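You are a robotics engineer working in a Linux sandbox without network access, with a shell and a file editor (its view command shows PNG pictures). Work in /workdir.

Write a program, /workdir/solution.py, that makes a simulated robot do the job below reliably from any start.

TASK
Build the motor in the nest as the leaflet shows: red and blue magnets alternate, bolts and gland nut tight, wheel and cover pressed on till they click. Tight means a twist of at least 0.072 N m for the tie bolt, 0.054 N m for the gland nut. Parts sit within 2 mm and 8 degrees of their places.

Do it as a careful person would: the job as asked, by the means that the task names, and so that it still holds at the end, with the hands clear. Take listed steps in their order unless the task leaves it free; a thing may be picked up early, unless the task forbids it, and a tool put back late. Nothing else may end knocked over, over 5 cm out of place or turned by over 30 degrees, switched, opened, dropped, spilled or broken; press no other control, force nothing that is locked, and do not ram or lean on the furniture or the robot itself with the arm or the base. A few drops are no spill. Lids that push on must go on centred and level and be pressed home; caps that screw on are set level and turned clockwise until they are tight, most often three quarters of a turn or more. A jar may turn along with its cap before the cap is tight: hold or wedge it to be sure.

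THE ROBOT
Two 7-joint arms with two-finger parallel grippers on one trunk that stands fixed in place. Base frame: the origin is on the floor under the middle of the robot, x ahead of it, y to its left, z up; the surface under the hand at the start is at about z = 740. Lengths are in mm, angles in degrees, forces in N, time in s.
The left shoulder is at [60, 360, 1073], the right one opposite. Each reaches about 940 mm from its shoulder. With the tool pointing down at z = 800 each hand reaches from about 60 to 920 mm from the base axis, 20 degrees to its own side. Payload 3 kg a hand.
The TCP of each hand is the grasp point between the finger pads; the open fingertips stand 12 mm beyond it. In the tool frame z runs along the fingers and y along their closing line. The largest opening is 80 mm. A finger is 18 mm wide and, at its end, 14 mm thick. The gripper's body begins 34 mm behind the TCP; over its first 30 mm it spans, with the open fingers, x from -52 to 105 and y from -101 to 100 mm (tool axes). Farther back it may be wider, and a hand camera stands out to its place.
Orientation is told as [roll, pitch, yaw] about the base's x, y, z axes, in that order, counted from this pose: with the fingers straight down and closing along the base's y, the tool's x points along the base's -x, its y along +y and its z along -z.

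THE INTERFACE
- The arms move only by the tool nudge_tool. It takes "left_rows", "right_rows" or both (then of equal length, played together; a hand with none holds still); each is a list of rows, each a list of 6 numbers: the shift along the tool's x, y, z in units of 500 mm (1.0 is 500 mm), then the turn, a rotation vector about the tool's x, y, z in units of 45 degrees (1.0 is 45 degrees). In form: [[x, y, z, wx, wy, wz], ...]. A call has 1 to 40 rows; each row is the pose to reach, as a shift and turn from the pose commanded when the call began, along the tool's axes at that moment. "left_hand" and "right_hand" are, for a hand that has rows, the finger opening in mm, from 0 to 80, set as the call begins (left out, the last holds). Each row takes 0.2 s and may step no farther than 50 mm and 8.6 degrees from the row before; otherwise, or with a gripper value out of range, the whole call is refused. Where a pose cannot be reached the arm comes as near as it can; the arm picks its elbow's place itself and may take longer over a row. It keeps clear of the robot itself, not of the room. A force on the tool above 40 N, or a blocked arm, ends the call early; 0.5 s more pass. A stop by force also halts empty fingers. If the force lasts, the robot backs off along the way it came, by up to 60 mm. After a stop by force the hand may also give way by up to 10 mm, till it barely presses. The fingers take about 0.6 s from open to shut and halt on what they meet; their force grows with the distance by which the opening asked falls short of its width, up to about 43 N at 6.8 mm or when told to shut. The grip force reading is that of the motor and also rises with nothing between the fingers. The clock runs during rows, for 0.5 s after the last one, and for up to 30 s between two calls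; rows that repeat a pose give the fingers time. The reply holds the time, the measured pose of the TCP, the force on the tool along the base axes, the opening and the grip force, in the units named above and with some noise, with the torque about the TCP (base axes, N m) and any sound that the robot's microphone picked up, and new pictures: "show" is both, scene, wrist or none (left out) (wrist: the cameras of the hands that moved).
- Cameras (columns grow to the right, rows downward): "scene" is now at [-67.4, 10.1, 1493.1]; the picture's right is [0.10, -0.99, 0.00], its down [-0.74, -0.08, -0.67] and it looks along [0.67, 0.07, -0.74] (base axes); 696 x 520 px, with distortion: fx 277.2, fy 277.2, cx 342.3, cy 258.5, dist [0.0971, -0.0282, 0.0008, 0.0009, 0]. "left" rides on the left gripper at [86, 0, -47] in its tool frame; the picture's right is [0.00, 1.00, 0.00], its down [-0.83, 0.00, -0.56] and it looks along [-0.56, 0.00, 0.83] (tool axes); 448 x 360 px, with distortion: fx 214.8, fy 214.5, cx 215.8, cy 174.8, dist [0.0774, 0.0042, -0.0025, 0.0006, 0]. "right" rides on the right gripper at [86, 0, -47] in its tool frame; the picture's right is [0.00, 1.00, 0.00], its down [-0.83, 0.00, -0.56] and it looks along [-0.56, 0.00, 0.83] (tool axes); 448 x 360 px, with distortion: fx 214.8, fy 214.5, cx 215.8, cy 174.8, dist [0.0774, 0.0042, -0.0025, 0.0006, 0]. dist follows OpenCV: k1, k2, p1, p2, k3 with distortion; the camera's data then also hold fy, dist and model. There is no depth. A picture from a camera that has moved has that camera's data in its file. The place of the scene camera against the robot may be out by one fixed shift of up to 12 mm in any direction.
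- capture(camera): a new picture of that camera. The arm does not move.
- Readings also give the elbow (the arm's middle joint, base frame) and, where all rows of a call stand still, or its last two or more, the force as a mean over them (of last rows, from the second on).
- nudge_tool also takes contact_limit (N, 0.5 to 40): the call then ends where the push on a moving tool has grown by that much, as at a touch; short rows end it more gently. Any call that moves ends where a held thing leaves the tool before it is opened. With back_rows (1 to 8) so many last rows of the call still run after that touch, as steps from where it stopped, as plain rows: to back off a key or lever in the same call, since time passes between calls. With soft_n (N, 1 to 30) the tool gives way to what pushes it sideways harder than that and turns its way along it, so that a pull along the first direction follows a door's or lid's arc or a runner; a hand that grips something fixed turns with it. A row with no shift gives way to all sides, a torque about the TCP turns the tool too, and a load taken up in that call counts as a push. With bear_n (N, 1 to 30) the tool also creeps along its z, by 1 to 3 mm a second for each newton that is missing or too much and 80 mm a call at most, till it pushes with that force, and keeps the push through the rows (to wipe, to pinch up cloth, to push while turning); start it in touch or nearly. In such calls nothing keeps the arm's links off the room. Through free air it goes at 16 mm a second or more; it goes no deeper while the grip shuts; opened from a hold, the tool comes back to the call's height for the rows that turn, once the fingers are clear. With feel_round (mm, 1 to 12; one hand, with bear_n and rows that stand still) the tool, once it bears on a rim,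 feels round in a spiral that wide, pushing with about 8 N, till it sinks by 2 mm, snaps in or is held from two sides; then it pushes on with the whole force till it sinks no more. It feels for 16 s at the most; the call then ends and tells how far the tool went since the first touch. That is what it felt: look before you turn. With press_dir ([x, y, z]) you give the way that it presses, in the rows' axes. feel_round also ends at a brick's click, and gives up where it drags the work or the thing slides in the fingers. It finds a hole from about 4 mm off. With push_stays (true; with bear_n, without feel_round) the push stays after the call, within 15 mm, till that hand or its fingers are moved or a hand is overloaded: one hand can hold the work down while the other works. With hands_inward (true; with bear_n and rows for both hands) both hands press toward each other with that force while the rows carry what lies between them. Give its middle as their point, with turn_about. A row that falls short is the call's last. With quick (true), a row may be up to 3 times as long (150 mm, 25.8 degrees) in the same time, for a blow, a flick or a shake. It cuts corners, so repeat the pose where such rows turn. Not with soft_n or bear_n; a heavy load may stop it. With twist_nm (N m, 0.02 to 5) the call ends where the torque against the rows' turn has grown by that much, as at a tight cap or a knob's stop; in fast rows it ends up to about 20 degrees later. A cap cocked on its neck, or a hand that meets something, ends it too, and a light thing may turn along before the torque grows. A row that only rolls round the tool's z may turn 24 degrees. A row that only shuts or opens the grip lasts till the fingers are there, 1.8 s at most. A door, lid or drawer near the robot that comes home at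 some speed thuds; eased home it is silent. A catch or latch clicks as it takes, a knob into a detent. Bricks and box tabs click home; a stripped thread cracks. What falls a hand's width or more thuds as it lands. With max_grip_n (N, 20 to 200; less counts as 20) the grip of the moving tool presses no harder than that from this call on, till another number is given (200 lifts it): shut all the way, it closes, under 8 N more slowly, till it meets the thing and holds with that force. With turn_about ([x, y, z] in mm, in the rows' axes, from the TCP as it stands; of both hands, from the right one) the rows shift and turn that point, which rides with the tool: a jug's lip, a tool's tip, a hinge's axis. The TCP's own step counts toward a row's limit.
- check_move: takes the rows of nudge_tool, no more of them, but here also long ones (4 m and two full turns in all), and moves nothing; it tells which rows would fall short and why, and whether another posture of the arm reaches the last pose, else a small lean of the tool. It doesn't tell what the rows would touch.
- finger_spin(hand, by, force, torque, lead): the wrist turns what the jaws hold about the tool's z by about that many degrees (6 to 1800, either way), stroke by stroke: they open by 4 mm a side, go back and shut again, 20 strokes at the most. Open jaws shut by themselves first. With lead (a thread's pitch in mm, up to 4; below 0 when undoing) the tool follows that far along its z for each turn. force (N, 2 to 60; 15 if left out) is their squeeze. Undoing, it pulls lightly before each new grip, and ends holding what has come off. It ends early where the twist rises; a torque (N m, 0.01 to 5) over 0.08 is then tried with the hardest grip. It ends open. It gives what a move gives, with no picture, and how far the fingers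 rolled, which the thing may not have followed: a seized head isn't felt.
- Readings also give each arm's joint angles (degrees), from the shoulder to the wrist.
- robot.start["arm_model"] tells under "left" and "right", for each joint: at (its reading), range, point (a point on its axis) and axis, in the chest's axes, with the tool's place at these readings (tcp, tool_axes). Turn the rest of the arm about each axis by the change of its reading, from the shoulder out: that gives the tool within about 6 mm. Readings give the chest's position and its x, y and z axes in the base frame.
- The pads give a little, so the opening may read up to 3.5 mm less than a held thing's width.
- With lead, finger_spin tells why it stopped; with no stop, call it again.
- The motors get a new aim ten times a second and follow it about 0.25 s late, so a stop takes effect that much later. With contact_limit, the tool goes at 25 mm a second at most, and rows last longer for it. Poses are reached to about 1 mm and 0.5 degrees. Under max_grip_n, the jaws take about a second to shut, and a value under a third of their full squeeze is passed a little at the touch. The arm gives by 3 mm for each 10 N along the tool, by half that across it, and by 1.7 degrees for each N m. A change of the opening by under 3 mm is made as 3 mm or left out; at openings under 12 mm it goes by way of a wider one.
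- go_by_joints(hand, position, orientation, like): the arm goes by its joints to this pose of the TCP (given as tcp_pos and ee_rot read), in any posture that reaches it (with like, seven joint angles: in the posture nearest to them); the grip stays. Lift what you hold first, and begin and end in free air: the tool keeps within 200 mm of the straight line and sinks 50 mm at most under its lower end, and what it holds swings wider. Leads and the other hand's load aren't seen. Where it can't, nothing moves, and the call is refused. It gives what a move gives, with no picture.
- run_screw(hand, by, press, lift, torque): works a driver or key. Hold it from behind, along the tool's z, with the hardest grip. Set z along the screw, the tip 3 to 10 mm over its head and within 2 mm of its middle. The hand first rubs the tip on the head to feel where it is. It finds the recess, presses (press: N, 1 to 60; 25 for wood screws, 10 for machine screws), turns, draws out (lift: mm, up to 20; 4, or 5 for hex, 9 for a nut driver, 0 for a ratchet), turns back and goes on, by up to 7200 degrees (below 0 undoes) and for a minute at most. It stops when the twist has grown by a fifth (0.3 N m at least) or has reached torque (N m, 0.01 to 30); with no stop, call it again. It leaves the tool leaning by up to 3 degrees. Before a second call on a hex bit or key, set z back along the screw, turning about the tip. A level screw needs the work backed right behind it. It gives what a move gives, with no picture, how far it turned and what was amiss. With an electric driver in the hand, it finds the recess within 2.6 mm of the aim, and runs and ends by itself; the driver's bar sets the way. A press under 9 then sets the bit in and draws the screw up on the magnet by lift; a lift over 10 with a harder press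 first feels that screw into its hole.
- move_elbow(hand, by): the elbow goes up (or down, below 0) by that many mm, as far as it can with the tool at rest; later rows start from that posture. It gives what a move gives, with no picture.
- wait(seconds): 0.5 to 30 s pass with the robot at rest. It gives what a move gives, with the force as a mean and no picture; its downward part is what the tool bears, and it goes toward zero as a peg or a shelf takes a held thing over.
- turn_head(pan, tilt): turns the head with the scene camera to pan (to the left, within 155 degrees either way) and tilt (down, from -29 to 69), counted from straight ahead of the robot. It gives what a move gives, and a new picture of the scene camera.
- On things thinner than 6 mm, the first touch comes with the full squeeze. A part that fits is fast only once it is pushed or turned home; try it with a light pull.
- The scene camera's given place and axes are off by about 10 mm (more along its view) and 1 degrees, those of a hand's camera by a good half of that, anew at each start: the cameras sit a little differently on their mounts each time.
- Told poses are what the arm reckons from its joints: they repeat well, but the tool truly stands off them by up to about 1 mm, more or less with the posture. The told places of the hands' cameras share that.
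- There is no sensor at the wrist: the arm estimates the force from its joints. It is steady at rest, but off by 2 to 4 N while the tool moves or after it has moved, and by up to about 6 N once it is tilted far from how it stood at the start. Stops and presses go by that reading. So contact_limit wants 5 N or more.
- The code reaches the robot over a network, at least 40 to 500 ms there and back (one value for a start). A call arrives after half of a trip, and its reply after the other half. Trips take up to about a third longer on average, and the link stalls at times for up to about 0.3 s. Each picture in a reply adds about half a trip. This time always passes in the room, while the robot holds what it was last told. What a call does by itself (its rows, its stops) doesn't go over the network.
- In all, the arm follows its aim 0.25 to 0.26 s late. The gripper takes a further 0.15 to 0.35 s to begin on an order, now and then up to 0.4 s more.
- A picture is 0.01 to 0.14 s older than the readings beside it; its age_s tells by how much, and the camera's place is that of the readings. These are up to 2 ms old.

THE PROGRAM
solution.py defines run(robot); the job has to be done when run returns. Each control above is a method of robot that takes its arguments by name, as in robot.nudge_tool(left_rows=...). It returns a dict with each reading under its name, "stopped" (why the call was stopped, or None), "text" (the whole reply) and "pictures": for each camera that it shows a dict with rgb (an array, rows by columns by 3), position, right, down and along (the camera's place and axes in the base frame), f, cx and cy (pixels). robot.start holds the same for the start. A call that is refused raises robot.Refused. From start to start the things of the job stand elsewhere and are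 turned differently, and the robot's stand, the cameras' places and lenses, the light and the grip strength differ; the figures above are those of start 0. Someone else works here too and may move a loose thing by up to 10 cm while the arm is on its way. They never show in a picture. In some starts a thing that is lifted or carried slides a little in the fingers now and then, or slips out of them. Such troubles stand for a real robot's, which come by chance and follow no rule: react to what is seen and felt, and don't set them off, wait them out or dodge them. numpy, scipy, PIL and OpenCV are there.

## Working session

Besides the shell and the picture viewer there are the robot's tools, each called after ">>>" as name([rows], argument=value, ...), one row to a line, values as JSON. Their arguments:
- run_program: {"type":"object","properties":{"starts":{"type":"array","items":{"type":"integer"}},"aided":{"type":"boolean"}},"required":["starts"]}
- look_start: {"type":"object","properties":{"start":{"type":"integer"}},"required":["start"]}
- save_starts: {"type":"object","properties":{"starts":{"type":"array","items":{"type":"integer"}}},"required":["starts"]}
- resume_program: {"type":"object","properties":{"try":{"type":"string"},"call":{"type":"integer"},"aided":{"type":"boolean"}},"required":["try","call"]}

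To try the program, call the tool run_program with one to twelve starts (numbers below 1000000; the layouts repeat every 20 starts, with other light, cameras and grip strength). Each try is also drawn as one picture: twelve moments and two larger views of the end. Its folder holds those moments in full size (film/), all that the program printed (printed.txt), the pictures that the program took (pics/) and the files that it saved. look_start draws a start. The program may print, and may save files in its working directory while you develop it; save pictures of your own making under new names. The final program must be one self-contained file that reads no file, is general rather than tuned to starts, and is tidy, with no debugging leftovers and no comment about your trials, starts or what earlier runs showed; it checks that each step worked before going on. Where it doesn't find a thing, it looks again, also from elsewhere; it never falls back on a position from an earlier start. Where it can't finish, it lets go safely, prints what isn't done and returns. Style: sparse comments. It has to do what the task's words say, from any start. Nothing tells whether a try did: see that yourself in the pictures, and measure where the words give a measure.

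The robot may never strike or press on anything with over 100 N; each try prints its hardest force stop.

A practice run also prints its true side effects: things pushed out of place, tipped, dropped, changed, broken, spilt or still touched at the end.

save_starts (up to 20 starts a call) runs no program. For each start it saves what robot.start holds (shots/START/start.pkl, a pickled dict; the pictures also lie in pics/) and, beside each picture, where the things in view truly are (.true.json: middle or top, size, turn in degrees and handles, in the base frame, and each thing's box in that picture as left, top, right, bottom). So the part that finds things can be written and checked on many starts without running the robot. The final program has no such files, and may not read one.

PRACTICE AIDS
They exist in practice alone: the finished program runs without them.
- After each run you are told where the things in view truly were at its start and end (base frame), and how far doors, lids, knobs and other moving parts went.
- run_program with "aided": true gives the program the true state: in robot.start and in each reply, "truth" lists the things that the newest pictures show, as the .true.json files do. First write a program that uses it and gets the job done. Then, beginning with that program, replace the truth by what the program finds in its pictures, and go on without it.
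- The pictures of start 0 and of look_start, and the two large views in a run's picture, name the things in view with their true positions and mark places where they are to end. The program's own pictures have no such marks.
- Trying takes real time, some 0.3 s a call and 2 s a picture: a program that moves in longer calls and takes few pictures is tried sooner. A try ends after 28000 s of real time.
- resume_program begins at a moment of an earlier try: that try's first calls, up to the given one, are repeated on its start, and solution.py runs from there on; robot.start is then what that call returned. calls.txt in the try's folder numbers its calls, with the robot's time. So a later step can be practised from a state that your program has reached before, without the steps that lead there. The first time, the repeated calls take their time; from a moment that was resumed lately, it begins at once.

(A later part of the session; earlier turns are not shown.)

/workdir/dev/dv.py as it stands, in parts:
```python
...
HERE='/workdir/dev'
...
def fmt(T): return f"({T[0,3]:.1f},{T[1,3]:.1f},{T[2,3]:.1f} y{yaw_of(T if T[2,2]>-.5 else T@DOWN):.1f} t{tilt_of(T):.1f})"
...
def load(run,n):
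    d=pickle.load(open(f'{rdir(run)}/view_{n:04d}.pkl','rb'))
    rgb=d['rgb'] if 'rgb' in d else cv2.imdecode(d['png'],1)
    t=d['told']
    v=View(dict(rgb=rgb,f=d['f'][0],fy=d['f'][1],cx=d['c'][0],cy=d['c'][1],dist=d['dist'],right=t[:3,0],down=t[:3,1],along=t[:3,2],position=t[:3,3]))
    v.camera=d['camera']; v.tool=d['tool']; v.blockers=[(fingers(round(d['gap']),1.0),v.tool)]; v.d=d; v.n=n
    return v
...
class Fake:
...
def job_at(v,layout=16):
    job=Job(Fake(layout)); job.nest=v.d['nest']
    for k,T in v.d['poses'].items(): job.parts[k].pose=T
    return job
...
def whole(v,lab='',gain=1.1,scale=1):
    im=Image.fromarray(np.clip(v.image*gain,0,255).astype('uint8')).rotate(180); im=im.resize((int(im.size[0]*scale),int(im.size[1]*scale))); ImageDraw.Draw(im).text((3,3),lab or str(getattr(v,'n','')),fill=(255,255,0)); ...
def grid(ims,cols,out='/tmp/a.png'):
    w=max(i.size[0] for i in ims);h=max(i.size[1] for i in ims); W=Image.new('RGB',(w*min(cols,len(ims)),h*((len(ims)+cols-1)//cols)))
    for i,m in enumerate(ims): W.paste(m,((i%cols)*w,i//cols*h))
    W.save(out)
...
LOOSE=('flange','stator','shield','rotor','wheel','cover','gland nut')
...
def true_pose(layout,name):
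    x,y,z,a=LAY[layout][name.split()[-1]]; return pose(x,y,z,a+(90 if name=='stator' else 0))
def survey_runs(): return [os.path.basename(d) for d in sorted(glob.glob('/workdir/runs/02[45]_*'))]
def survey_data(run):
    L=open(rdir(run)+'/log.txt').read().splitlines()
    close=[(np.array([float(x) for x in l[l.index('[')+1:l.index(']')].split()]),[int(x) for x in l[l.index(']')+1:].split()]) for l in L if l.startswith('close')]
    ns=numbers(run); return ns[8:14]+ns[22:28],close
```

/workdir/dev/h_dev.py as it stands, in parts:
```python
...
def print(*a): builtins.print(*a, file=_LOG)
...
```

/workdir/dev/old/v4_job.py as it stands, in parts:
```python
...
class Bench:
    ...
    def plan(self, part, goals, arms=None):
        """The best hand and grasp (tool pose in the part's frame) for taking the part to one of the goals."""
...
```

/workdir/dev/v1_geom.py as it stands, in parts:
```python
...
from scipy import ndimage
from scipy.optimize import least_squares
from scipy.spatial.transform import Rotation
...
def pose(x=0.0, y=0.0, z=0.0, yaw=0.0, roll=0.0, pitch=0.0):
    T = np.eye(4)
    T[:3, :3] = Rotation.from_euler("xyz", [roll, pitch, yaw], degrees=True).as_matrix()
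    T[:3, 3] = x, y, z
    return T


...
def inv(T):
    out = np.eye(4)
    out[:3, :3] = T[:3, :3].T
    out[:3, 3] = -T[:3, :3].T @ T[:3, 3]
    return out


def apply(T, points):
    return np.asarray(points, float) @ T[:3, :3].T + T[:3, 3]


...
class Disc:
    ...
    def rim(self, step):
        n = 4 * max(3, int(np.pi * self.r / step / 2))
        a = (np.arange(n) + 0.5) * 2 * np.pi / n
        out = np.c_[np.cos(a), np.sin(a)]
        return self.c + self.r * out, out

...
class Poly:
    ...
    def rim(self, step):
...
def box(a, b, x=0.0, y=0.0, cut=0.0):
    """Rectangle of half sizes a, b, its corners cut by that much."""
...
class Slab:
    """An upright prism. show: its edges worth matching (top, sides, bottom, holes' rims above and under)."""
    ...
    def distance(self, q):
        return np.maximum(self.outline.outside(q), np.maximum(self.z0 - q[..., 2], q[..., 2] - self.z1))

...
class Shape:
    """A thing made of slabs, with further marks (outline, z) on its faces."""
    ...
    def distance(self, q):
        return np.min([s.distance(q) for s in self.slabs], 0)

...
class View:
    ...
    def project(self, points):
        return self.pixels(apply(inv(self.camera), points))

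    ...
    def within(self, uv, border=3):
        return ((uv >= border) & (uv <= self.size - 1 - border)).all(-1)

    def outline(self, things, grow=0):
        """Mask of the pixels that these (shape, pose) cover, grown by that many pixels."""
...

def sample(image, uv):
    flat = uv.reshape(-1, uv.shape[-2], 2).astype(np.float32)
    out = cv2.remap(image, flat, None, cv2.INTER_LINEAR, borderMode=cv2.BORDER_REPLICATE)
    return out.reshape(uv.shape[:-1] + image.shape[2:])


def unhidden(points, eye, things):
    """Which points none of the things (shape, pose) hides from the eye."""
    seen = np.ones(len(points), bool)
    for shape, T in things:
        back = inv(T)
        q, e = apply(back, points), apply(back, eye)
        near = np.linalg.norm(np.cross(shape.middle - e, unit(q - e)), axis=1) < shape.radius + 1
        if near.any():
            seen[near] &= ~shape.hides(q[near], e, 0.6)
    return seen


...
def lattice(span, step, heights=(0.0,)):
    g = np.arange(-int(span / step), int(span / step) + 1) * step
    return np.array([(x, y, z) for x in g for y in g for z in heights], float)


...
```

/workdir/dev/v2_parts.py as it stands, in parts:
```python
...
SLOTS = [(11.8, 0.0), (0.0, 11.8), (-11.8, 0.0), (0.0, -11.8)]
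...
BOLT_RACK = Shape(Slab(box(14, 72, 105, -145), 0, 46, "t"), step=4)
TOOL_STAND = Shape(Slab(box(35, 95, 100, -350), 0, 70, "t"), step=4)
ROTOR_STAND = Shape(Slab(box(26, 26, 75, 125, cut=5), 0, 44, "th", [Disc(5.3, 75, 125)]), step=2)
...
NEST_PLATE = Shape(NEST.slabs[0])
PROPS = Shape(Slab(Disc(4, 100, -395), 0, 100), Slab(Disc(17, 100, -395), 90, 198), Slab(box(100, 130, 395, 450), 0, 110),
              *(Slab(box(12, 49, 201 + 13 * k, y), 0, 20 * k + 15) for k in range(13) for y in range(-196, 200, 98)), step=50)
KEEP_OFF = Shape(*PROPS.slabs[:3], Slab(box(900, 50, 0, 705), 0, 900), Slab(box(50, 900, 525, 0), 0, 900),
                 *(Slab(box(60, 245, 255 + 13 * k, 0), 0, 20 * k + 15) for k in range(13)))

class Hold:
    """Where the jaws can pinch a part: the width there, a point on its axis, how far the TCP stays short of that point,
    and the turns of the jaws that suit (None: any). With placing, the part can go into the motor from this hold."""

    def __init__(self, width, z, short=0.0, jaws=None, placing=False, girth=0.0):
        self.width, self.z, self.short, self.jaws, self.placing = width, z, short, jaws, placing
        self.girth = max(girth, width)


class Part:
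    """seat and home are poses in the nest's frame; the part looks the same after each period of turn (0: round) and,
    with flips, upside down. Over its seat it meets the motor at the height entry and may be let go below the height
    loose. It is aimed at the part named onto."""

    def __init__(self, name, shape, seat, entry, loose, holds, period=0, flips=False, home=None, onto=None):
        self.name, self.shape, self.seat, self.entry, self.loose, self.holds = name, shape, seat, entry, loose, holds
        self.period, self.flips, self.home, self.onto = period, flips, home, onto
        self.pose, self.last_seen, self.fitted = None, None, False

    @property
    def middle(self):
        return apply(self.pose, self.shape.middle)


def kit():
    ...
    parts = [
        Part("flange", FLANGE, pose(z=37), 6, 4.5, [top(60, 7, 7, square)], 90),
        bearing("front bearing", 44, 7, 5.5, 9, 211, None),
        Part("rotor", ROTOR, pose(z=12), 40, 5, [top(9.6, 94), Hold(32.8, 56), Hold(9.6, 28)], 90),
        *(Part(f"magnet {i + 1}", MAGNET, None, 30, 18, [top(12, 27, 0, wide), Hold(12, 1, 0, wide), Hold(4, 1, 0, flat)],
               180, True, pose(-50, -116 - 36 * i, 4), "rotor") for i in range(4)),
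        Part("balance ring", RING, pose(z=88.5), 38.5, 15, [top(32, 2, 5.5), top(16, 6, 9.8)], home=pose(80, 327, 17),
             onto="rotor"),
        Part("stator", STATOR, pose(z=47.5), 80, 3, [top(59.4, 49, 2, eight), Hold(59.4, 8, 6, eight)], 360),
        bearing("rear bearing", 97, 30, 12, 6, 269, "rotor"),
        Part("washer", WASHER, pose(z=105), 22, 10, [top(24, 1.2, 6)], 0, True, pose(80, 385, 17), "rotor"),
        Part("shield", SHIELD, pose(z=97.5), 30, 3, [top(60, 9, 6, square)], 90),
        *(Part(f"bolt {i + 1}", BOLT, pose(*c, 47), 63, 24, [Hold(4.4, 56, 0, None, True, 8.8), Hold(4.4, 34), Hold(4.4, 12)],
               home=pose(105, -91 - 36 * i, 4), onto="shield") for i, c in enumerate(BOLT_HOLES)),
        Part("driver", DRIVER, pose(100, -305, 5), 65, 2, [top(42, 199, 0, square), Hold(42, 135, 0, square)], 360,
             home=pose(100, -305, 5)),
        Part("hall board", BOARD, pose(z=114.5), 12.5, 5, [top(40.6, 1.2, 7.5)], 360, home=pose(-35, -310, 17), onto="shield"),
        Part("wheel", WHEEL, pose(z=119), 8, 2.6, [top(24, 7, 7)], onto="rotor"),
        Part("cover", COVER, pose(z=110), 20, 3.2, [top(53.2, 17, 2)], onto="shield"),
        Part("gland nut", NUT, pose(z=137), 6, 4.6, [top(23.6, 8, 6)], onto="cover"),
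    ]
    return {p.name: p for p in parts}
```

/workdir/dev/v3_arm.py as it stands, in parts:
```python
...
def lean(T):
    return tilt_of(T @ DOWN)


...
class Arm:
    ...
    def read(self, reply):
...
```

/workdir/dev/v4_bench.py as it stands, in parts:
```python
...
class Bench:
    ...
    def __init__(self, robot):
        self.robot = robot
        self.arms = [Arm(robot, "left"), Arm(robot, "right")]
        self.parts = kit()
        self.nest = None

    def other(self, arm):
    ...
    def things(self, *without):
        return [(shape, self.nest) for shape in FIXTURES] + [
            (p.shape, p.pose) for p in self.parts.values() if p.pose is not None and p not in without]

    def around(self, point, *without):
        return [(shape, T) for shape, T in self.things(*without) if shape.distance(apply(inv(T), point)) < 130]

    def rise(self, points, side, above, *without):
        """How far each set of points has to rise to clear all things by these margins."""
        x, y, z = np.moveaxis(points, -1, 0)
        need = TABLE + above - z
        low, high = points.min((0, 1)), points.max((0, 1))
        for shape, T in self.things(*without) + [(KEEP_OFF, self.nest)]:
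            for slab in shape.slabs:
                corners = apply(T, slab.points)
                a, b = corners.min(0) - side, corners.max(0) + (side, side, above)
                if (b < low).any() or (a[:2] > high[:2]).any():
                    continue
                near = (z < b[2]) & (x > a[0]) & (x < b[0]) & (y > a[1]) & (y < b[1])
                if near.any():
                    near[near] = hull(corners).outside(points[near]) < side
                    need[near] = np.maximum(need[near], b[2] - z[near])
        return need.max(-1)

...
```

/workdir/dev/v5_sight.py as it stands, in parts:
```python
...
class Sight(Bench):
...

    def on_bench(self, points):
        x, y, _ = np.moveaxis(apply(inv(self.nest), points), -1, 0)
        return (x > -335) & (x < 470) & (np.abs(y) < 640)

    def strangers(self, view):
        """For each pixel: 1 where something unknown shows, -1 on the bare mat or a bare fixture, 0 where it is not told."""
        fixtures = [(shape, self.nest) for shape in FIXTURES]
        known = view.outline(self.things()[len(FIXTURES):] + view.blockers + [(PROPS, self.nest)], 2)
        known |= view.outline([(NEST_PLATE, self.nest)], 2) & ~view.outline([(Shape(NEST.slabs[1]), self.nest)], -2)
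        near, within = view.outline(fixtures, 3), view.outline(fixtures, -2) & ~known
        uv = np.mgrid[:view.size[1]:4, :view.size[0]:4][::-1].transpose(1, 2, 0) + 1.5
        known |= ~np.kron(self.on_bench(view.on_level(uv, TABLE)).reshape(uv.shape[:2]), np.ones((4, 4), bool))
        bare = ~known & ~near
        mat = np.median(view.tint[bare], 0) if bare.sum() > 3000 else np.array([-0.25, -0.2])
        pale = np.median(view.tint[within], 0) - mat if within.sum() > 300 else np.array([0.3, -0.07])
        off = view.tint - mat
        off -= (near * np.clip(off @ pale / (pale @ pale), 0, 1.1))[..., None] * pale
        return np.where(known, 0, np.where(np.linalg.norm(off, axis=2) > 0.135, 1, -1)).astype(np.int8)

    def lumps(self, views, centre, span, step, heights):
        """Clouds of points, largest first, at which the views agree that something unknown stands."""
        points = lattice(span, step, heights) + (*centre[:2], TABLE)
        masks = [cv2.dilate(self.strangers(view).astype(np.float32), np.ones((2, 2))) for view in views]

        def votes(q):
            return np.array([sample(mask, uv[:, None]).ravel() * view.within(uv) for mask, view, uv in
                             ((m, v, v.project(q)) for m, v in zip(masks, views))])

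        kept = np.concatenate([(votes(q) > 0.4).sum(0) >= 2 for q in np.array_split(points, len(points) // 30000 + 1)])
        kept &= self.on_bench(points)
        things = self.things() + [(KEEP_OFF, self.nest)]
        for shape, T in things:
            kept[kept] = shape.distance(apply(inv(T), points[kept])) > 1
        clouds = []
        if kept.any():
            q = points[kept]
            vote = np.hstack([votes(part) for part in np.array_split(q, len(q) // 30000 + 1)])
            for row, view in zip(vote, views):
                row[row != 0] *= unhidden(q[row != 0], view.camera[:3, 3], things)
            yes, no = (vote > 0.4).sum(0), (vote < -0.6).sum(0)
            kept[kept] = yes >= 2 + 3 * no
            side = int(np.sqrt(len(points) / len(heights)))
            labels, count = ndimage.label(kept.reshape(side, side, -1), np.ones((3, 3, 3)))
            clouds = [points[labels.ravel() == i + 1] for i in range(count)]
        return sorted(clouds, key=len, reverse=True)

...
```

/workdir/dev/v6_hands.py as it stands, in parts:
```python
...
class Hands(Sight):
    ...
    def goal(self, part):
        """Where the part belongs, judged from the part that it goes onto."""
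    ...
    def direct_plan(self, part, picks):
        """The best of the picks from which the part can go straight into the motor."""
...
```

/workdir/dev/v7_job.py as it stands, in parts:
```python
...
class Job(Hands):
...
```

```bash
cd /workdir/dev; python3 - <<'E'
import re
def sub(f,a,b,n=1):
    s=open(f).read(); assert s.count(a)>=1,(f,a); open(f,'w').write(s.replace(a,b) if n==0 else s.replace(a,b,n))
sub('v1_geom.py','from scipy.optimize import least_squares','from scipy.optimize import least_squares, linear_sum_assignment')
s=open('v2_parts.py').read()
a=s.index('PROPS = Shape'); b=s.index('class Hold')
s=s[:a]+'''PROPS = Shape(Slab(Disc(4, 100, -395), 0, 100), Slab(Disc(17, 100, -395), 90, 198), Slab(box(100, 130, 395, 450), 0, 110), step=50)
WALLS = Shape(Slab(box(900, 50, 0, 705), 0, 900), Slab(box(50, 900, 525, 0), 0, 900), step=50)
LEAFLET = Shape(*(Slab(box(85 - 6.25 * k, 107, 82 + 6.25 * k, y), 0, 19.2 * (k + 1)) for k in range(13) for y in (-107, 107)),
                step=50)


'''+s[b:]
open('v2_parts.py','w').write(s)
sub('v2_parts.py','''    loose. It is aimed at the part named onto."""

    def __init__(self, name, shape, seat, entry, loose, holds, period=0, flips=False, home=None, onto=None):''','''    loose. It is aimed at the part named onto. plug: the middle of its white connector, and its period without that."""

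    def __init__(self, name, shape, seat, entry, loose, holds, period=0, flips=False, home=None, onto=None, plug=None):''')
sub('v2_parts.py','''self.onto = period, flips, home, onto''','''self.onto, self.plug = period, flips, home, onto, plug''')
sub('v2_parts.py','''Hold(59.4, 8, 6, eight)], 360),''','''Hold(59.4, 8, 6, eight)], 360,
             plug=((-31, 0, 36), 45)),''')
sub('v2_parts.py','''home=pose(-35, -310, 17), onto="shield"),''','''home=pose(-35, -310, 17), onto="shield",
             plug=((-16, 0, 5), 90)),''')
sub('v4_bench.py','''        self.nest = None
''','''        self.nest = self.leaflet = None
''')
sub('v4_bench.py','''    def around(self''','''    def props(self):
        return [(PROPS, self.nest), (LEAFLET, self.nest @ pose(180) if self.leaflet is None else self.leaflet)]

    def around(self''')
sub('v4_bench.py','self.things(*without) + [(KEEP_OFF, self.nest)]','self.things(*without) + self.props() + [(WALLS, self.nest)]')
sub('v5_sight.py','view.blockers + [(PROPS, self.nest)], 2)','view.blockers + self.props(), 2)')
sub('v5_sight.py','things = self.things() + [(KEEP_OFF, self.nest)]','things = self.things() + self.props()')
sub('v5_sight.py','''    def on_bench(self''','''    def find_leaflet(self, views):
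        """Its foot is where none of the views shows the mat."""
        step, g = 4.0, lattice(520, 4.0)
        bare = np.zeros(len(g), bool)
        for view in views:
            uv = view.project(apply(self.nest, g[:, None]))
            mat = np.median(view.tint[view.tint[..., 0] < np.percentile(view.tint[..., 0], 25)], 0)
            bare |= ((np.linalg.norm(sample(view.tint, uv) - mat, axis=-1) < 0.12) & view.within(uv)).ravel()
        bare = bare.reshape(261, 261).T.astype(np.float32)
        inside, outside = (box(200 + d, 210 + d, 200).rim(12)[0] for d in (-4, 4))
        shifts, found = lattice(200, step)[:, :2] + (220, 0), []
        for yaw in range(-30, 31, 2):
            a, b = (sample(bare, (shifts[:, None] + p[p[:, 0] < 120] @ pose(yaw=yaw)[:2, :2].T) / step + 130).mean(1)
                    for p in (outside, inside))
            found.append(((a - b).max(), *shifts[(a - b).argmax()], 0, yaw))
        score, *place = max(found)
        if score > 0.4:
            self.leaflet = self.nest @ pose(*place)
        return score

    def on_bench(self''')
E
cat > /tmp/s3.py <<'E'
exec(open('/workdir/dev/dv.py').read())
out={}
for run in survey_runs():
    lay=int(run[-3:])%20; ov,close=survey_data(run); views=[load(run,n) for n in ov]; job=job_at(load(run,close[0][1][0]))
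    t0=time.time(); s=job.find_leaflet(views); t1=time.time(); out[lay]=inv(job.nest)@job.leaflet
    L=job.lumps(views,job.nest[:3,3],640,4,(3,9,16,26,40,56,72)); o=[]
    for c in L[:14]:
        p=c.mean(0); tr=min(LOOSE,key=lambda k:np.hypot(*(true_pose(lay,k)[:2,3]-p[:2]))); e=np.hypot(*(true_pose(lay,tr)[:2,3]-p[:2]))
        o.append(f'{tr[:3]}{len(c)}' +(f'e{e:.0f}' if e>6 else '') if e<25 else f'[{len(c)}:'+','.join(f'{x:.0f}' for x in p-job.nest[:3,3])+']')
    print(lay,f'{s:.2f}',fmt(out[lay]),f'{t1-t0:.1f}s {time.time()-t1:.1f}s',' '.join(o))
out[16]=pose(200,0)
pickle.dump(out,open('/workdir/dev/leaflets.pkl','wb'))
E
time python3 /tmp/s3.py
```

```text
Traceback (most recent call last):
  File "/tmp/s3.py", line 5, in <module>
    t0=time.time(); s=job.find_leaflet(views); t1=time.time(); out[lay]=inv(job.nest)@job.leaflet
                      ~~~~~~~~~~~~~~~~^^^^^^^
  File "v5_sight.py", line 32, in find_leaflet
    bare |= ((np.linalg.norm(sample(view.tint, uv) - mat, axis=-1) < 0.12) & view.within(uv)).ravel()
                             ~~~~~~^^^^^^^^^^^^^^^
  File "v1_geom.py", line 311, in sample
    out = cv2.remap(image, flat, None, cv2.INTER_LINEAR, borderMode=cv2.BORDER_REPLICATE)
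cv2.error: OpenCV(4.12.0) /io/opencv/modules/imgproc/src/imgwarp.cpp:1713: error: (-215:Assertion failed) dst.cols < SHRT_MAX && dst.rows < SHRT_MAX && src.cols < SHRT_MAX && src.rows < SHRT_MAX in function 'remap'


real	0m0.500s
user	0m0.646s
sys	0m0.056s
```

```bash
cd /workdir/dev; cat > ed.py <<'E'
def sub(f,a,b,n=1):
    s=open(f).read(); assert s.count(a)>=1,(f,a); open(f,'w').write(s.replace(a,b) if n==0 else s.replace(a,b,n))
def cut(f,a,b,new):
    s=open(f).read(); i=s.index(a); j=s.index(b,i+1) if b else len(s); open(f,'w').write(s[:i]+new+s[j:])
E
python3 - <<'E'
from ed import *
cut('v1_geom.py','def sample(','def unhidden','''def sample(image, uv):
    n = uv.size // 2
    flat = np.zeros((n // 256 + 1, 256, 2), np.float32)
    flat.reshape(-1, 2)[:n] = uv.reshape(-1, 2)
    out = cv2.remap(image, flat, None, cv2.INTER_LINEAR, borderMode=cv2.BORDER_REPLICATE)
    return out.reshape(-1, *image.shape[2:])[:n].reshape(uv.shape[:-1] + image.shape[2:])


''')
cut('v5_sight.py','        def votes(q)','        return sorted(clouds','''        def votes(q):
            return np.array([sample(mask, uv) * view.within(uv) for mask, view, uv in
                             ((m, v, v.project(q)) for m, v in zip(masks, views))])

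        kept = np.concatenate([(votes(q) > 0.4).sum(0) >= 2 for q in np.array_split(points, 20)]) & self.on_bench(points)
        things = self.things() + self.props()
        for shape, T in things:
            kept[kept] = shape.distance(apply(inv(T), points[kept])) > 1
        q = points[kept]
        vote = votes(q)
        for row, view in zip(vote, views):
            row[row != 0] *= unhidden(q[row != 0], view.camera[:3, 3], things)
        kept[kept] = (vote > 0.4).sum(0) >= 2 + 3 * (vote < -0.6).sum(0)
        side = int(np.sqrt(len(points) / len(heights)))
        labels, count = ndimage.label(kept.reshape(side, side, -1), np.ones((3, 3, 3)))
        clouds = [points[kept][labels.ravel()[kept] == i + 1] for i in range(count)]
''')
sub('v5_sight.py','uv = view.project(apply(self.nest, g[:, None]))','uv = view.project(apply(self.nest, g))')
sub('v5_sight.py','bare |= ((np.linalg.norm(sample(view.tint, uv) - mat, axis=-1) < 0.12) & view.within(uv)).ravel()','bare |= (np.linalg.norm(sample(view.tint, uv) - mat, axis=-1) < 0.12) & view.within(uv)')
E
time python3 /tmp/s3.py
```

```text
0 0.91 (204.0,68.0,0.0 y-10.0 t0.0) 0.5s 1.1s sta1342 shi1032 fla803 cov535 whe111 gla103 rot90 [16:343,-174,6] [1:112,408,72]
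1 0.93 (168.0,128.0,0.0 y0.0 t0.0) 0.5s 1.0s sta1199 shi881 fla726 cov586 gla123 rot94 whe89 [25:352,-82,9] [22:463,-292,8] [7:452,-288,16] [5:181,635,9] [4:203,635,9] [2:218,632,9] [2:246,632,9]
2 0.89 (228.0,4.0,0.0 y-8.0 t0.0) 0.5s 1.0s sta1215 fla820 cov553 rot137 gla129 whe121 [96:462,-501,10] [83:465,-308,7] [27:422,-495,40] [23:442,-506,26] [22:452,-306,16] [21:402,-471,56] [16:380,-466,72] [8:452,-450,16]
3 0.88 (192.0,-16.0,0.0 y-2.0 t0.0) 0.5s 1.1s sta1508 fla828 shi772 cov595 gla109 whe105 rot48 [11:462,-303,6] [9:464,256,9] [3:-47,-20,23] [3:452,252,16] [2:-56,-42,40] [2:-46,52,56] [2:362,204,26]
4 0.89 (148.0,20.0,0.0 y4.0 t0.0) 0.5s 1.0s sta1184 shi1044 fla683 cov559 whe105 gla98 rot88 [26:336,-186,16] [13:317,244,11] [10:466,-324,9] [4:-48,1,30] [1:-76,76,56] [1:-52,-12,40] [1:-52,12,40]
5 0.81 (208.0,20.0,0.0 y-8.0 t0.0) 0.5s 1.2s sta1128 shi948 fla834 cov588 rot154 whe117 gla112 [19:147,638,6] [14:466,-308,9] [12:355,-215,11] [5:182,638,7] [4:206,640,3] [2:452,-322,16] [1:284,640,3]
6 0.86 (200.0,56.0,0.0 y-18.0 t0.0) 0.5s 1.1s fla961 sta959 shi822 cov583 rot318e21 gla114 whe100 [49:306,-201,9] [12:345,275,5] [1:-56,640,3] [1:36,-48,40]
7 0.90 (248.0,-64.0,0.0 y4.0 t0.0) 0.5s 1.1s shi1040 sta994 fla822 cov603 rot127 whe119 gla106 [15:-73,635,9] [10:-33,635,9] [8:418,166,6] [7:1,637,7] [5:448,280,16] [4:18,638,6] [4:75,636,8]
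8 0.84 (252.0,-40.0,0.0 y4.0 t0.0) 0.5s 1.0s sta967 shi886 fla802 cov558 rot141 whe104 gla87 [2:-46,-10,21] [2:462,208,9] [1:-228,332,26] [1:-52,4,40] [1:-44,-20,16] [1:-44,636,3] [1:396,200,40]
9 0.85 (208.0,44.0,0.0 y6.0 t0.0) 0.5s 0.9s sta897 shi802 fla683 cov606 whe102 gla101 rot65 [17:-84,-14,56] [4:468,-242,3] [3:460,-244,9] [2:460,-266,9]
10 0.88 (236.0,-68.0,0.0 y6.0 t0.0) 0.5s 1.1s sta1395 shi1030 fla841 cov585 rot123 gla104 whe96 [34:464,224,8] [23:396,163,8] [9:168,388,72] [8:402,-470,56] [7:214,639,3] [5:32,640,3] [5:84,640,3]
11 0.85 (212.0,12.0,0.0 y4.0 t0.0) 0.5s 1.0s sta865 shi813 fla801 cov573 rot172 gla114 whe108 [35:-43,637,6] [22:192,129,9] [11:454,-237,16] [10:466,-236,9] [8:52,635,9] [7:178,175,28] [6:440,-238,26]
12 0.98 (224.0,-80.0,0.0 y0.0 t0.0) 0.5s 0.9s sta1091 fla849 shi812 cov555 whe115 gla103 rot76 [17:-208,635,9] [15:464,252,9] [8:405,134,8] [8:466,158,9] [4:466,174,9] [1:-244,632,9] [1:-48,-8,26]
13 0.87 (184.0,-116.0,0.0 y12.0 t0.0) 0.5s 1.0s sta1421 shi842 fla817 cov572 whe114 gla108 rot88 [40:320,125,10] [1:-4,72,26]
14 0.81 (236.0,-28.0,0.0 y10.0 t0.0) 0.5s 0.9s sta1400 shi833e7 fla828 cov535 gla115 whe109 rot62 [24:381,211,11] [7:466,-335,9] [1:-88,-20,56] [1:224,636,3]
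15 0.82 (216.0,120.0,0.0 y-2.0 t0.0) 0.4s 1.1s sta1288 shi930 fla894 cov591 rot127 gla117 whe113 [29:391,-98,8] [9:-32,-125,72] [8:-46,640,3] [7:-12,640,3] [6:-94,640,3] [2:-70,640,3] shi2e13
17 0.81 (240.0,88.0,0.0 y-6.0 t0.0) 0.5s 0.9s sta1235 shi837 fla776 cov477e6 rot145 gla113 whe103 [15:396,-143,8] [13:-49,3,28] [4:-66,78,72] [2:130,634,6] [1:-60,124,72] [1:-56,12,40] [1:72,632,9]
18 0.93 (220.0,16.0,0.0 y-4.0 t0.0) 0.5s 0.9s sta1086 shi1050 fla821 cov577 whe111 gla107 rot70 [18:-22,460,56] [7:460,-556,10] [2:440,-538,26] [2:452,-562,16] [1:420,-520,40] [1:440,-552,26] [1:464,-572,9]
19 0.87 (240.0,-64.0,0.0 y-6.0 t0.0) 0.4s 0.9s sta985 fla951 shi905 cov565 rot143 gla112 whe103 [1:-52,-4,40]
real	0m30.719s
user	0m36.330s
sys	0m0.812s
```

```bash
cd /workdir/runs; for r in 016_start36 016_start56 015_start36 02[0-3]_start36; do echo $r; grep -E "^==|inspect" $r/log.txt | paste - - | sed 's/  */ /g' | cut -c1-150; done; sed -n '/== magnet 1/,/== magnet 2/p' 016_start36/log.txt | cut -c1-200; tail -5 016_start36/calls.txt | cut -c1-200
```

```text
016_start36
== flange	 inspect 0.69 [ 0.14 0.06 1.12 1.19 0.09 -0.09] TRUE[0, 0, 44] z37..51 y0 t0 | base None
== front bearing	 inspect 0.82 [ 0.06 -0.01 -0.54 -0.28 -0.2 -0.01] TRUE[0, 0, 48] z44..52 y-105 t0 | base None
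== rotor	 inspect 0.68 [-0.44 -0.26 0.56 -0.28 0.38 -0.64] TRUE[0, 0, 69] z12..127 y89 t0 | base None
== magnet 1	 inspect 0.0 [0. 0. 0. 0. 0. 0.] TRUE[-1, 11, 74] z59..88 y-91 t0 | base (-0.3,-0.2,12.9 y89.7 t0.3)
== magnet 2	 inspect 0.0 [0. 0. 0. 0. 0. 0.] TRUE[-1, -12, 74] z59..88 y-90 t0 | base (-0.3,-0.3,12.8 y89.7 t0.2)
== magnet 3	 inspect 0.0 [0. 0. 0. 0. 0. 0.] TRUE[11, 0, 74] z59..88 y179 t0 | base (-0.3,-0.1,12.9 y90.0 t0.5)
== magnet 4	 inspect 0.0 [0. 0. 0. 0. 0. 0.] TRUE[-12, 0, 74] z59..88 y-179 t0 | base (-0.1,-0.2,12.9 y90.7 t0.0)
== balance ring	 inspect 0.71 [-0.25 -0.16 -0.5 -0.76 -0.13 -0. ] TRUE[0, 0, 93] z89..97 y-104 t0 | base (-0.3,-0.7,12.9 y90.7 t0.3)
== stator	 inspect 0.81 [ 0.74 0.72 0.95 0.08 -0.04 0.06] TRUE[-2, 1, 74] z48..100 y-90 t0 | base None
== rear bearing	 inspect 0.78 [ 0.09 0.24 -0.23 -0.85 -0.67 0.02] TRUE[0, 0, 101] z97..105 y-119 t0 | base (-0.3,-0.7,12.9 y90.7 t0.2)
== washer	 inspect 0.76 [-0.15 -0.09 -0.71 -0.92 0.28 0. ] TRUE[0, 0, 106] z105..107 y-134 t0 | base (-0.3,-0.7,12.9 y90.6 t0.4)
== shield	 inspect 0.74 [ 0.04 0.47 -0.06 0.25 0.28 -0.02] TRUE[0, 1, 109] z97..120 y-90 t0 | base None
== bolt 1	 inspect 0.59 [-0.01 -0.11 -0.11 0.08 0.05 -0. ] TRUE[23, 24, 82] z47..117 y-59 t0 | base (0.2,1.0,97.6 y-90.1 t0.1)
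== bolt 2	 inspect 0.7 [-0.44 -0.46 -0.48 0.46 0.61 -0. ] TRUE[-24, 24, 82] z47..117 y-151 t0 | base (-0.2,1.3,97.4 y-90.5 t0.2)
== bolt 3	 inspect 0.57 [-0.07 -0.87 1. -1.05 -0.13 0.01] TRUE[-24, -23, 82] z47..117 y-75 t0 | base (-0.6,0.6,97.3 y-89.9 t0.5)
== bolt 4	 inspect 0.66 [ 0.29 -0.27 0.15 -0.04 0.12 0. ] TRUE[23, -23, 82] z47..117 y-75 t0 | base (0.2,0.2,97.4 y-90.6 t0.3)
016_start56
== flange	 inspect 0.65 [ 0.58 0.12 1.17 0.84 0.35 -0.24] TRUE[1, 0, 44] z37..51 y0 t0 | base None
== front bearing	 inspect 0.6 [ 0.57 -0.25 0.36 0.69 0.7 -0.01] TRUE[1, 0, 51] z44..57 y-105 t12 | base None
== rotor	 inspect 0.64 [-0.34 -0.62 1.08 -0.24 0.37 -0.5 ] TRUE[1, -1, 69] z12..127 y90 t0 | base None
== magnet 1	 inspect 0.0 [0. 0. 0. 0. 0. 0.] TRUE[1, 11, 74] z59..88 y-90 t0 | base (-0.5,-0.4,13.3 y89.4 t0.4)
== magnet 2	 inspect 0.0 [0. 0. 0. 0. 0. 0.] TRUE[1, -12, 74] z59..88 y-90 t0 | base (-0.3,-0.4,13.1 y89.4 t0.2)
== magnet 3	 inspect 0.0 [0. 0. 0. 0. 0. 0.] TRUE[13, 0, 74] z59..88 y178 t0 | base (0.2,-0.3,13.1 y89.2 t0.4)
== magnet 4	 inspect 0.0 [0. 0. 0. 0. 0. 0.] TRUE[-11, 0, 74] z59..88 y-179 t0 | base (0.1,-0.2,13.0 y89.1 t0.1)
== balance ring	 inspect 0.67 [-0.19 -0.09 -0.13 -0.5 0.62 0. ] TRUE[1, 0, 93] z89..97 y-166 t0 | base (-0.0,-0.1,13.0 y89.1 t0.3)
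== stator	 inspect 0.82 [0.79 0.25 0.38 0.05 0.04 0.1 ] TRUE[-1, 0, 74] z48..100 y-90 t0 | base None
== rear bearing	 inspect 0.78 [ 0.68 0.02 -0.53 -1.13 -1.31 -0.02] TRUE[2, 0, 101] z97..105 y-122 t0 | base (-0.0,-0.1,13.0 y89.1 t0.3)
== washer	 inspect 0.74 [ 0.1 -0.29 -0.52 -0.27 0.34 0.01] TRUE[1, 0, 106] z105..107 y-121 t0 | base (-0.0,-0.1,13.0 y89.1 t0.4)
== shield	 inspect 0.65 [ 0.68 -0. 0.24 0.44 0.13 -0.37] TRUE[1, 0, 109] z97..120 y-90 t0 | base None
== bolt 1	 inspect 0.69 [-0.52 -0.33 -0.02 -0.66 -0.16 0. ] TRUE[24, 23, 82] z47..117 y-60 t0 | base (1.0,0.7,97.8 y-89.3 t1.0)
== bolt 2	 inspect 0.22 [-0.13 -0.97 0. -0.56 0.79 0.05] | base (0.8,0.1,97.9 y-88.8 t0.4)
== bolt 3	 inspect 0.7 [-0.49 0.1 -0.31 -0.45 -0.94 -0.02] TRUE[-23, -24, 82] z47..117 y-79 t0 | base (0.4,-0.5,97.3 y-89.0 t0.9)
== bolt 4	 inspect 0.69 [-0.76 0.21 0.77 0.33 -0.43 -0.03] TRUE[24, -24, 82] z47..117 y-75 t0 | base (0.9,-0.7,97.1 y-88.7 t0.6)
015_start36
020_start36
021_start36
== bolt 1	 inspect 0.59 [-0.08 -0.25 -0.06 -0.01 0.24 0. ] TRUE[23, 24, 82] z47..117 y-139 t0 | base (0.6,1.2,97.4 y-89.8 t0.3)
== bolt 2	 inspect 0.75 [-0.27 -0.31 -0.24 -0.18 0.38 0.01] TRUE[-24, 24, 82] z47..117 y-103 t0 | base (0.1,1.3,97.6 y-89.8 t0.4)
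== bolt 3	 inspect 0.71 [-0.33 0.02 -1.1 -0.27 0.31 0. ] TRUE[-24, -23, 82] z47..117 y-74 t0 | base (0.1,0.5,97.6 y-89.4 t0.3)
== bolt 4	 inspect 0.67 [ 0.38 -0.51 -0.08 0.21 -0.96 -0.01] TRUE[23, -23, 82] z47..117 y-76 t0 | base (0.7,0.1,97.6 y-90.4 t0.2)
== driver	 inspect 0.62 [ 0.12 -0.26 -0.58 0.51 0.39 -0. ] TRUE[24, 23, 79] z44..114 y64 t0 | base (1.1,0.6,97.2 y-90.2 t1.3)
== hall board	 inspect 0.7 [-0.05 0.24 0.76 -2.77 0.3 -0.95] TRUE[1, 0, 118] z114..122 y-92 t0 | base (0.7,0.6,97.5 y-90.3 t1.3)
== wheel	
022_start36
== bolt 1	 inspect 0.63 [ 0.04 -0.26 -0.16 0.04 0.43 0.01] TRUE[23, 24, 82] z47..117 y-136 t0 | base (0.5,1.3,97.6 y-89.6 t0.1)
== bolt 3	 inspect 0.67 [-0.52 -0.45 -0.84 -0.51 0.46 0. ] TRUE[-24, -23, 82] z47..117 y-72 t0 | base (0.1,0.6,97.4 y-89.7 t0.6)
== hall board	 inspect 0.66 [-0.35 0.01 0.21 -2.81 -0.17 1.49] TRUE[0, 0, 118] z114..122 y-90 t0 | base (0.2,0.4,97.8 y-90.2 t0.2)
== wheel	
023_start36
== bolt 1	 inspect 0.7 [-0.12 -0.45 0.13 0.19 0.67 0.01] TRUE[23, 24, 82] z47..117 y-135 t0 | base (0.4,1.2,97.6 y-89.9 t0.3)
== bolt 3	 inspect 0.71 [ 0.47 0.15 -0.64 0.92 -0.78 -0.02] TRUE[-24, -23, 82] z47..117 y-73 t0 | base (0.1,0.6,97.5 y-89.2 t0.7)
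== hall board	 inspect 0.69 [-0.2 -0.1 0.6 -1.69 -0.19 0.6 ] TRUE[0, 0, 118] z114..122 y-90 t0 | base (0.1,0.3,98.0 y-89.7 t0.3)
== wheel	 inspect 0.78 [-0.15 0.74 1.57 0.64 0.08 -0.02] TRUE[0, 0, 124] z119..130 y93 t0 | base (-0.3,-0.7,12.9 y90.6 t0.4)
== cover	 inspect 0.69 [ 0.32 0.2 2.25 0.29 -0.24 -0.03] TRUE[0, 1, 126] z110..143 y133 t0 | base (-0.3,0.5,97.9 y-88.7 t0.3)
== gland nut	 inspect 0.91 [-0.37 0.42 3.74 -0.13 0.25 0.01] TRUE[0, 0, 145] z137..153 y74 t0 | base (-0.2,0.9,110.2 y45.3 t0.3)
== magnet 1
   confirm v66 True 0.89 [ 0.19  0.55  0.01 -0.06  0.01 -0.53] (519.8,-166.3,744.0 y5.4 t0.1) TRUE[520, -166, 19] z4..33 y-90 t0
   confirm v67 True 0.73 [-0.44  0.19  0.13 -0.06 -0.11 -3.22] (520.2,-165.7,744.1 y-3.2 t0.1) TRUE[520, -166, 19] z4..33 y-90 t0
   gripped right (-0.0,-0.1,27.2 y90.0 t179.8) lean 0 gap 11.4 j [ -2.9  29.1  21.5 134.2 -29.8  20.9 -42.7]
   in hand v71 0.48 [ 0.01 -0.04 -0.03  0.09  0.11 -0.  ] load (0.2,11.3,92.7 y-1.0 t0.4) TRUE[0, 11, 107] z92..122 y-88 t0 j3 30.4
   lowered to -0.2 (0.1,11.6,74.7 y-0.6 t0.5) force [ 0.1 -0.4  0.9]
   [75 move_elbow] right hand out of reach, approached as far as the arm can: row 1
   [77 move_elbow] right hand out of reach, approached as far as the arm can: row 1
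   inspect 0.0 [0. 0. 0. 0. 0. 0.] TRUE[-1, 11, 74] z59..88 y-91 t0 | base (-0.3,-0.2,12.9 y89.7 t0.3)
## state 78 t=230 magnet 1
== magnet 2
218 668.0 s nudge_tool
219 669.9 s nudge_tool
220 671.2 s move_elbow
221 673.6 s nudge_tool
222 678.1 s nudge_toolgrep: 015_start36/log.txt: No such file or directory
```

```bash
cd /workdir/dev; cat >> dv.py <<'E'
def layout_job(lay):
    job=Job(Fake(lay)); job.nest=pose(*NESTS[lay]); job.leaflet=job.nest@pickle.load(open(HERE+'/leaflets.pkl','rb'))[lay]
    for k,p in job.parts.items(): p.pose=job.nest@p.home if p.home is not None else true_pose(lay,k)
    for i,s in zip((1,2,3,4),(1,3,0,2)): job.parts[f'magnet {i}'].seat=pose(*SLOTS[s],59,90*(s+1))
    return job
E
cat > /tmp/s4.py <<'E'
exec(open('/workdir/dev/dv.py').read())
import sys
for lay in range(int(sys.argv[1]),20,2):
    job=layout_job(lay); out=[]; t0=time.time()
    for k,p in job.parts.items():
        picks=job.picks(p,job.arms); plan=job.direct_plan(p,picks)
        if plan:
            l=lean(plan.pose@plan.grasp)
            if l>1 or plan.cost>12: out.append(f'{k}:{plan.arm.side[0]} lean{l:.0f} c{plan.cost:.0f}'+(f' (best lean{lean(picks[0].pose@picks[0].grasp):.0f} c{picks[0].cost:.0f})' if picks[0].cost<plan.cost-5 else ''))
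        elif picks: out.append(f'{k}:ASIDE {picks[0].arm.side[0]} lean{lean(picks[0].pose@picks[0].grasp):.0f} c{picks[0].cost:.0f}')
        else: out.append(f'{k}:NO PICK')
        if k!='driver': p.pose=job.goal(p)
    print(lay,f'{time.time()-t0:.0f}s','; '.join(out),flush=True)
E
export OMP_NUM_THREADS=1 OPENBLAS_NUM_THREADS=1; (python3 /tmp/s4.py 0 > /tmp/o0 &  python3 /tmp/s4.py 1 > /tmp/o1; wait); sort -n /tmp/o0 /tmp/o1
```

```text
0 6s wheel:r lean20 c27; gland nut:l lean30 c40
1 4s bolt 1:l lean0 c16; wheel:NO PICK; gland nut:r lean30 c46
2 5s flange:NO PICK; bolt 1:r lean0 c12; wheel:r lean30 c40; gland nut:r lean10 c22
3 5s flange:l lean10 c20; gland nut:NO PICK
4 4s shield:l lean30 c42; bolt 1:r lean0 c15
5 5s flange:NO PICK; shield:l lean10 c23; wheel:r lean30 c35
6 5s wheel:NO PICK; gland nut:r lean0 c20
7 5s wheel:NO PICK
8 5s gland nut:l lean20 c28
9 6s cover:NO PICK
10 4s rotor:l lean10 c16; stator:l lean20 c21; shield:l lean10 c19; bolt 1:l lean0 c12; wheel:NO PICK
11 4s bolt 4:r lean10 c13 (best lean0 c5); wheel:NO PICK; gland nut:l lean10 c16
12 5s 
13 6s wheel:r lean30 c34
14 5s 
15 5s flange:NO PICK; cover:r lean10 c20; gland nut:r lean10 c17
16 5s wheel:r lean30 c40
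17 6s 
18 6s 
19 5s flange:l lean10 c12
```

```bash
cd /workdir/dev; cat > /tmp/s1.py <<'E'
exec(open('/workdir/dev/dv.py').read())
ims=[]
for lay,k in ((1,'wheel'),(2,'flange'),(3,'gland nut'),(5,'flange'),(6,'wheel'),(7,'wheel'),(9,'cover'),(10,'wheel'),(11,'wheel'),(15,'flange'),(5,'wheel'),(18,'rotor')):
    run=[r for r in survey_runs() if int(r[-3:])%20==lay][0]; ov,close=survey_data(run); T=true_pose(lay,k)
    p,ns=min(close,key=lambda c:np.hypot(*(c[0][:2]-T[:2,3])))
    v=load(run,ns[1] if lay in (6,9) else ns[0]); job=job_at(v)
    for sh in (TOOL_STAND,BOLT_RACK,ROTOR_STAND):
        m=v.outline([(sh,job.nest)]).astype(np.uint8); e=m-cv2.erode(m,np.ones((3,3))); v.image[e>0]=.5*v.image[e>0]+(127,0,127)
    ims.append(whole(v,f'{lay} {k} {v.n}'))
grid(ims,4)
E
python3 /tmp/s1.py
```

```text
(no output)
```

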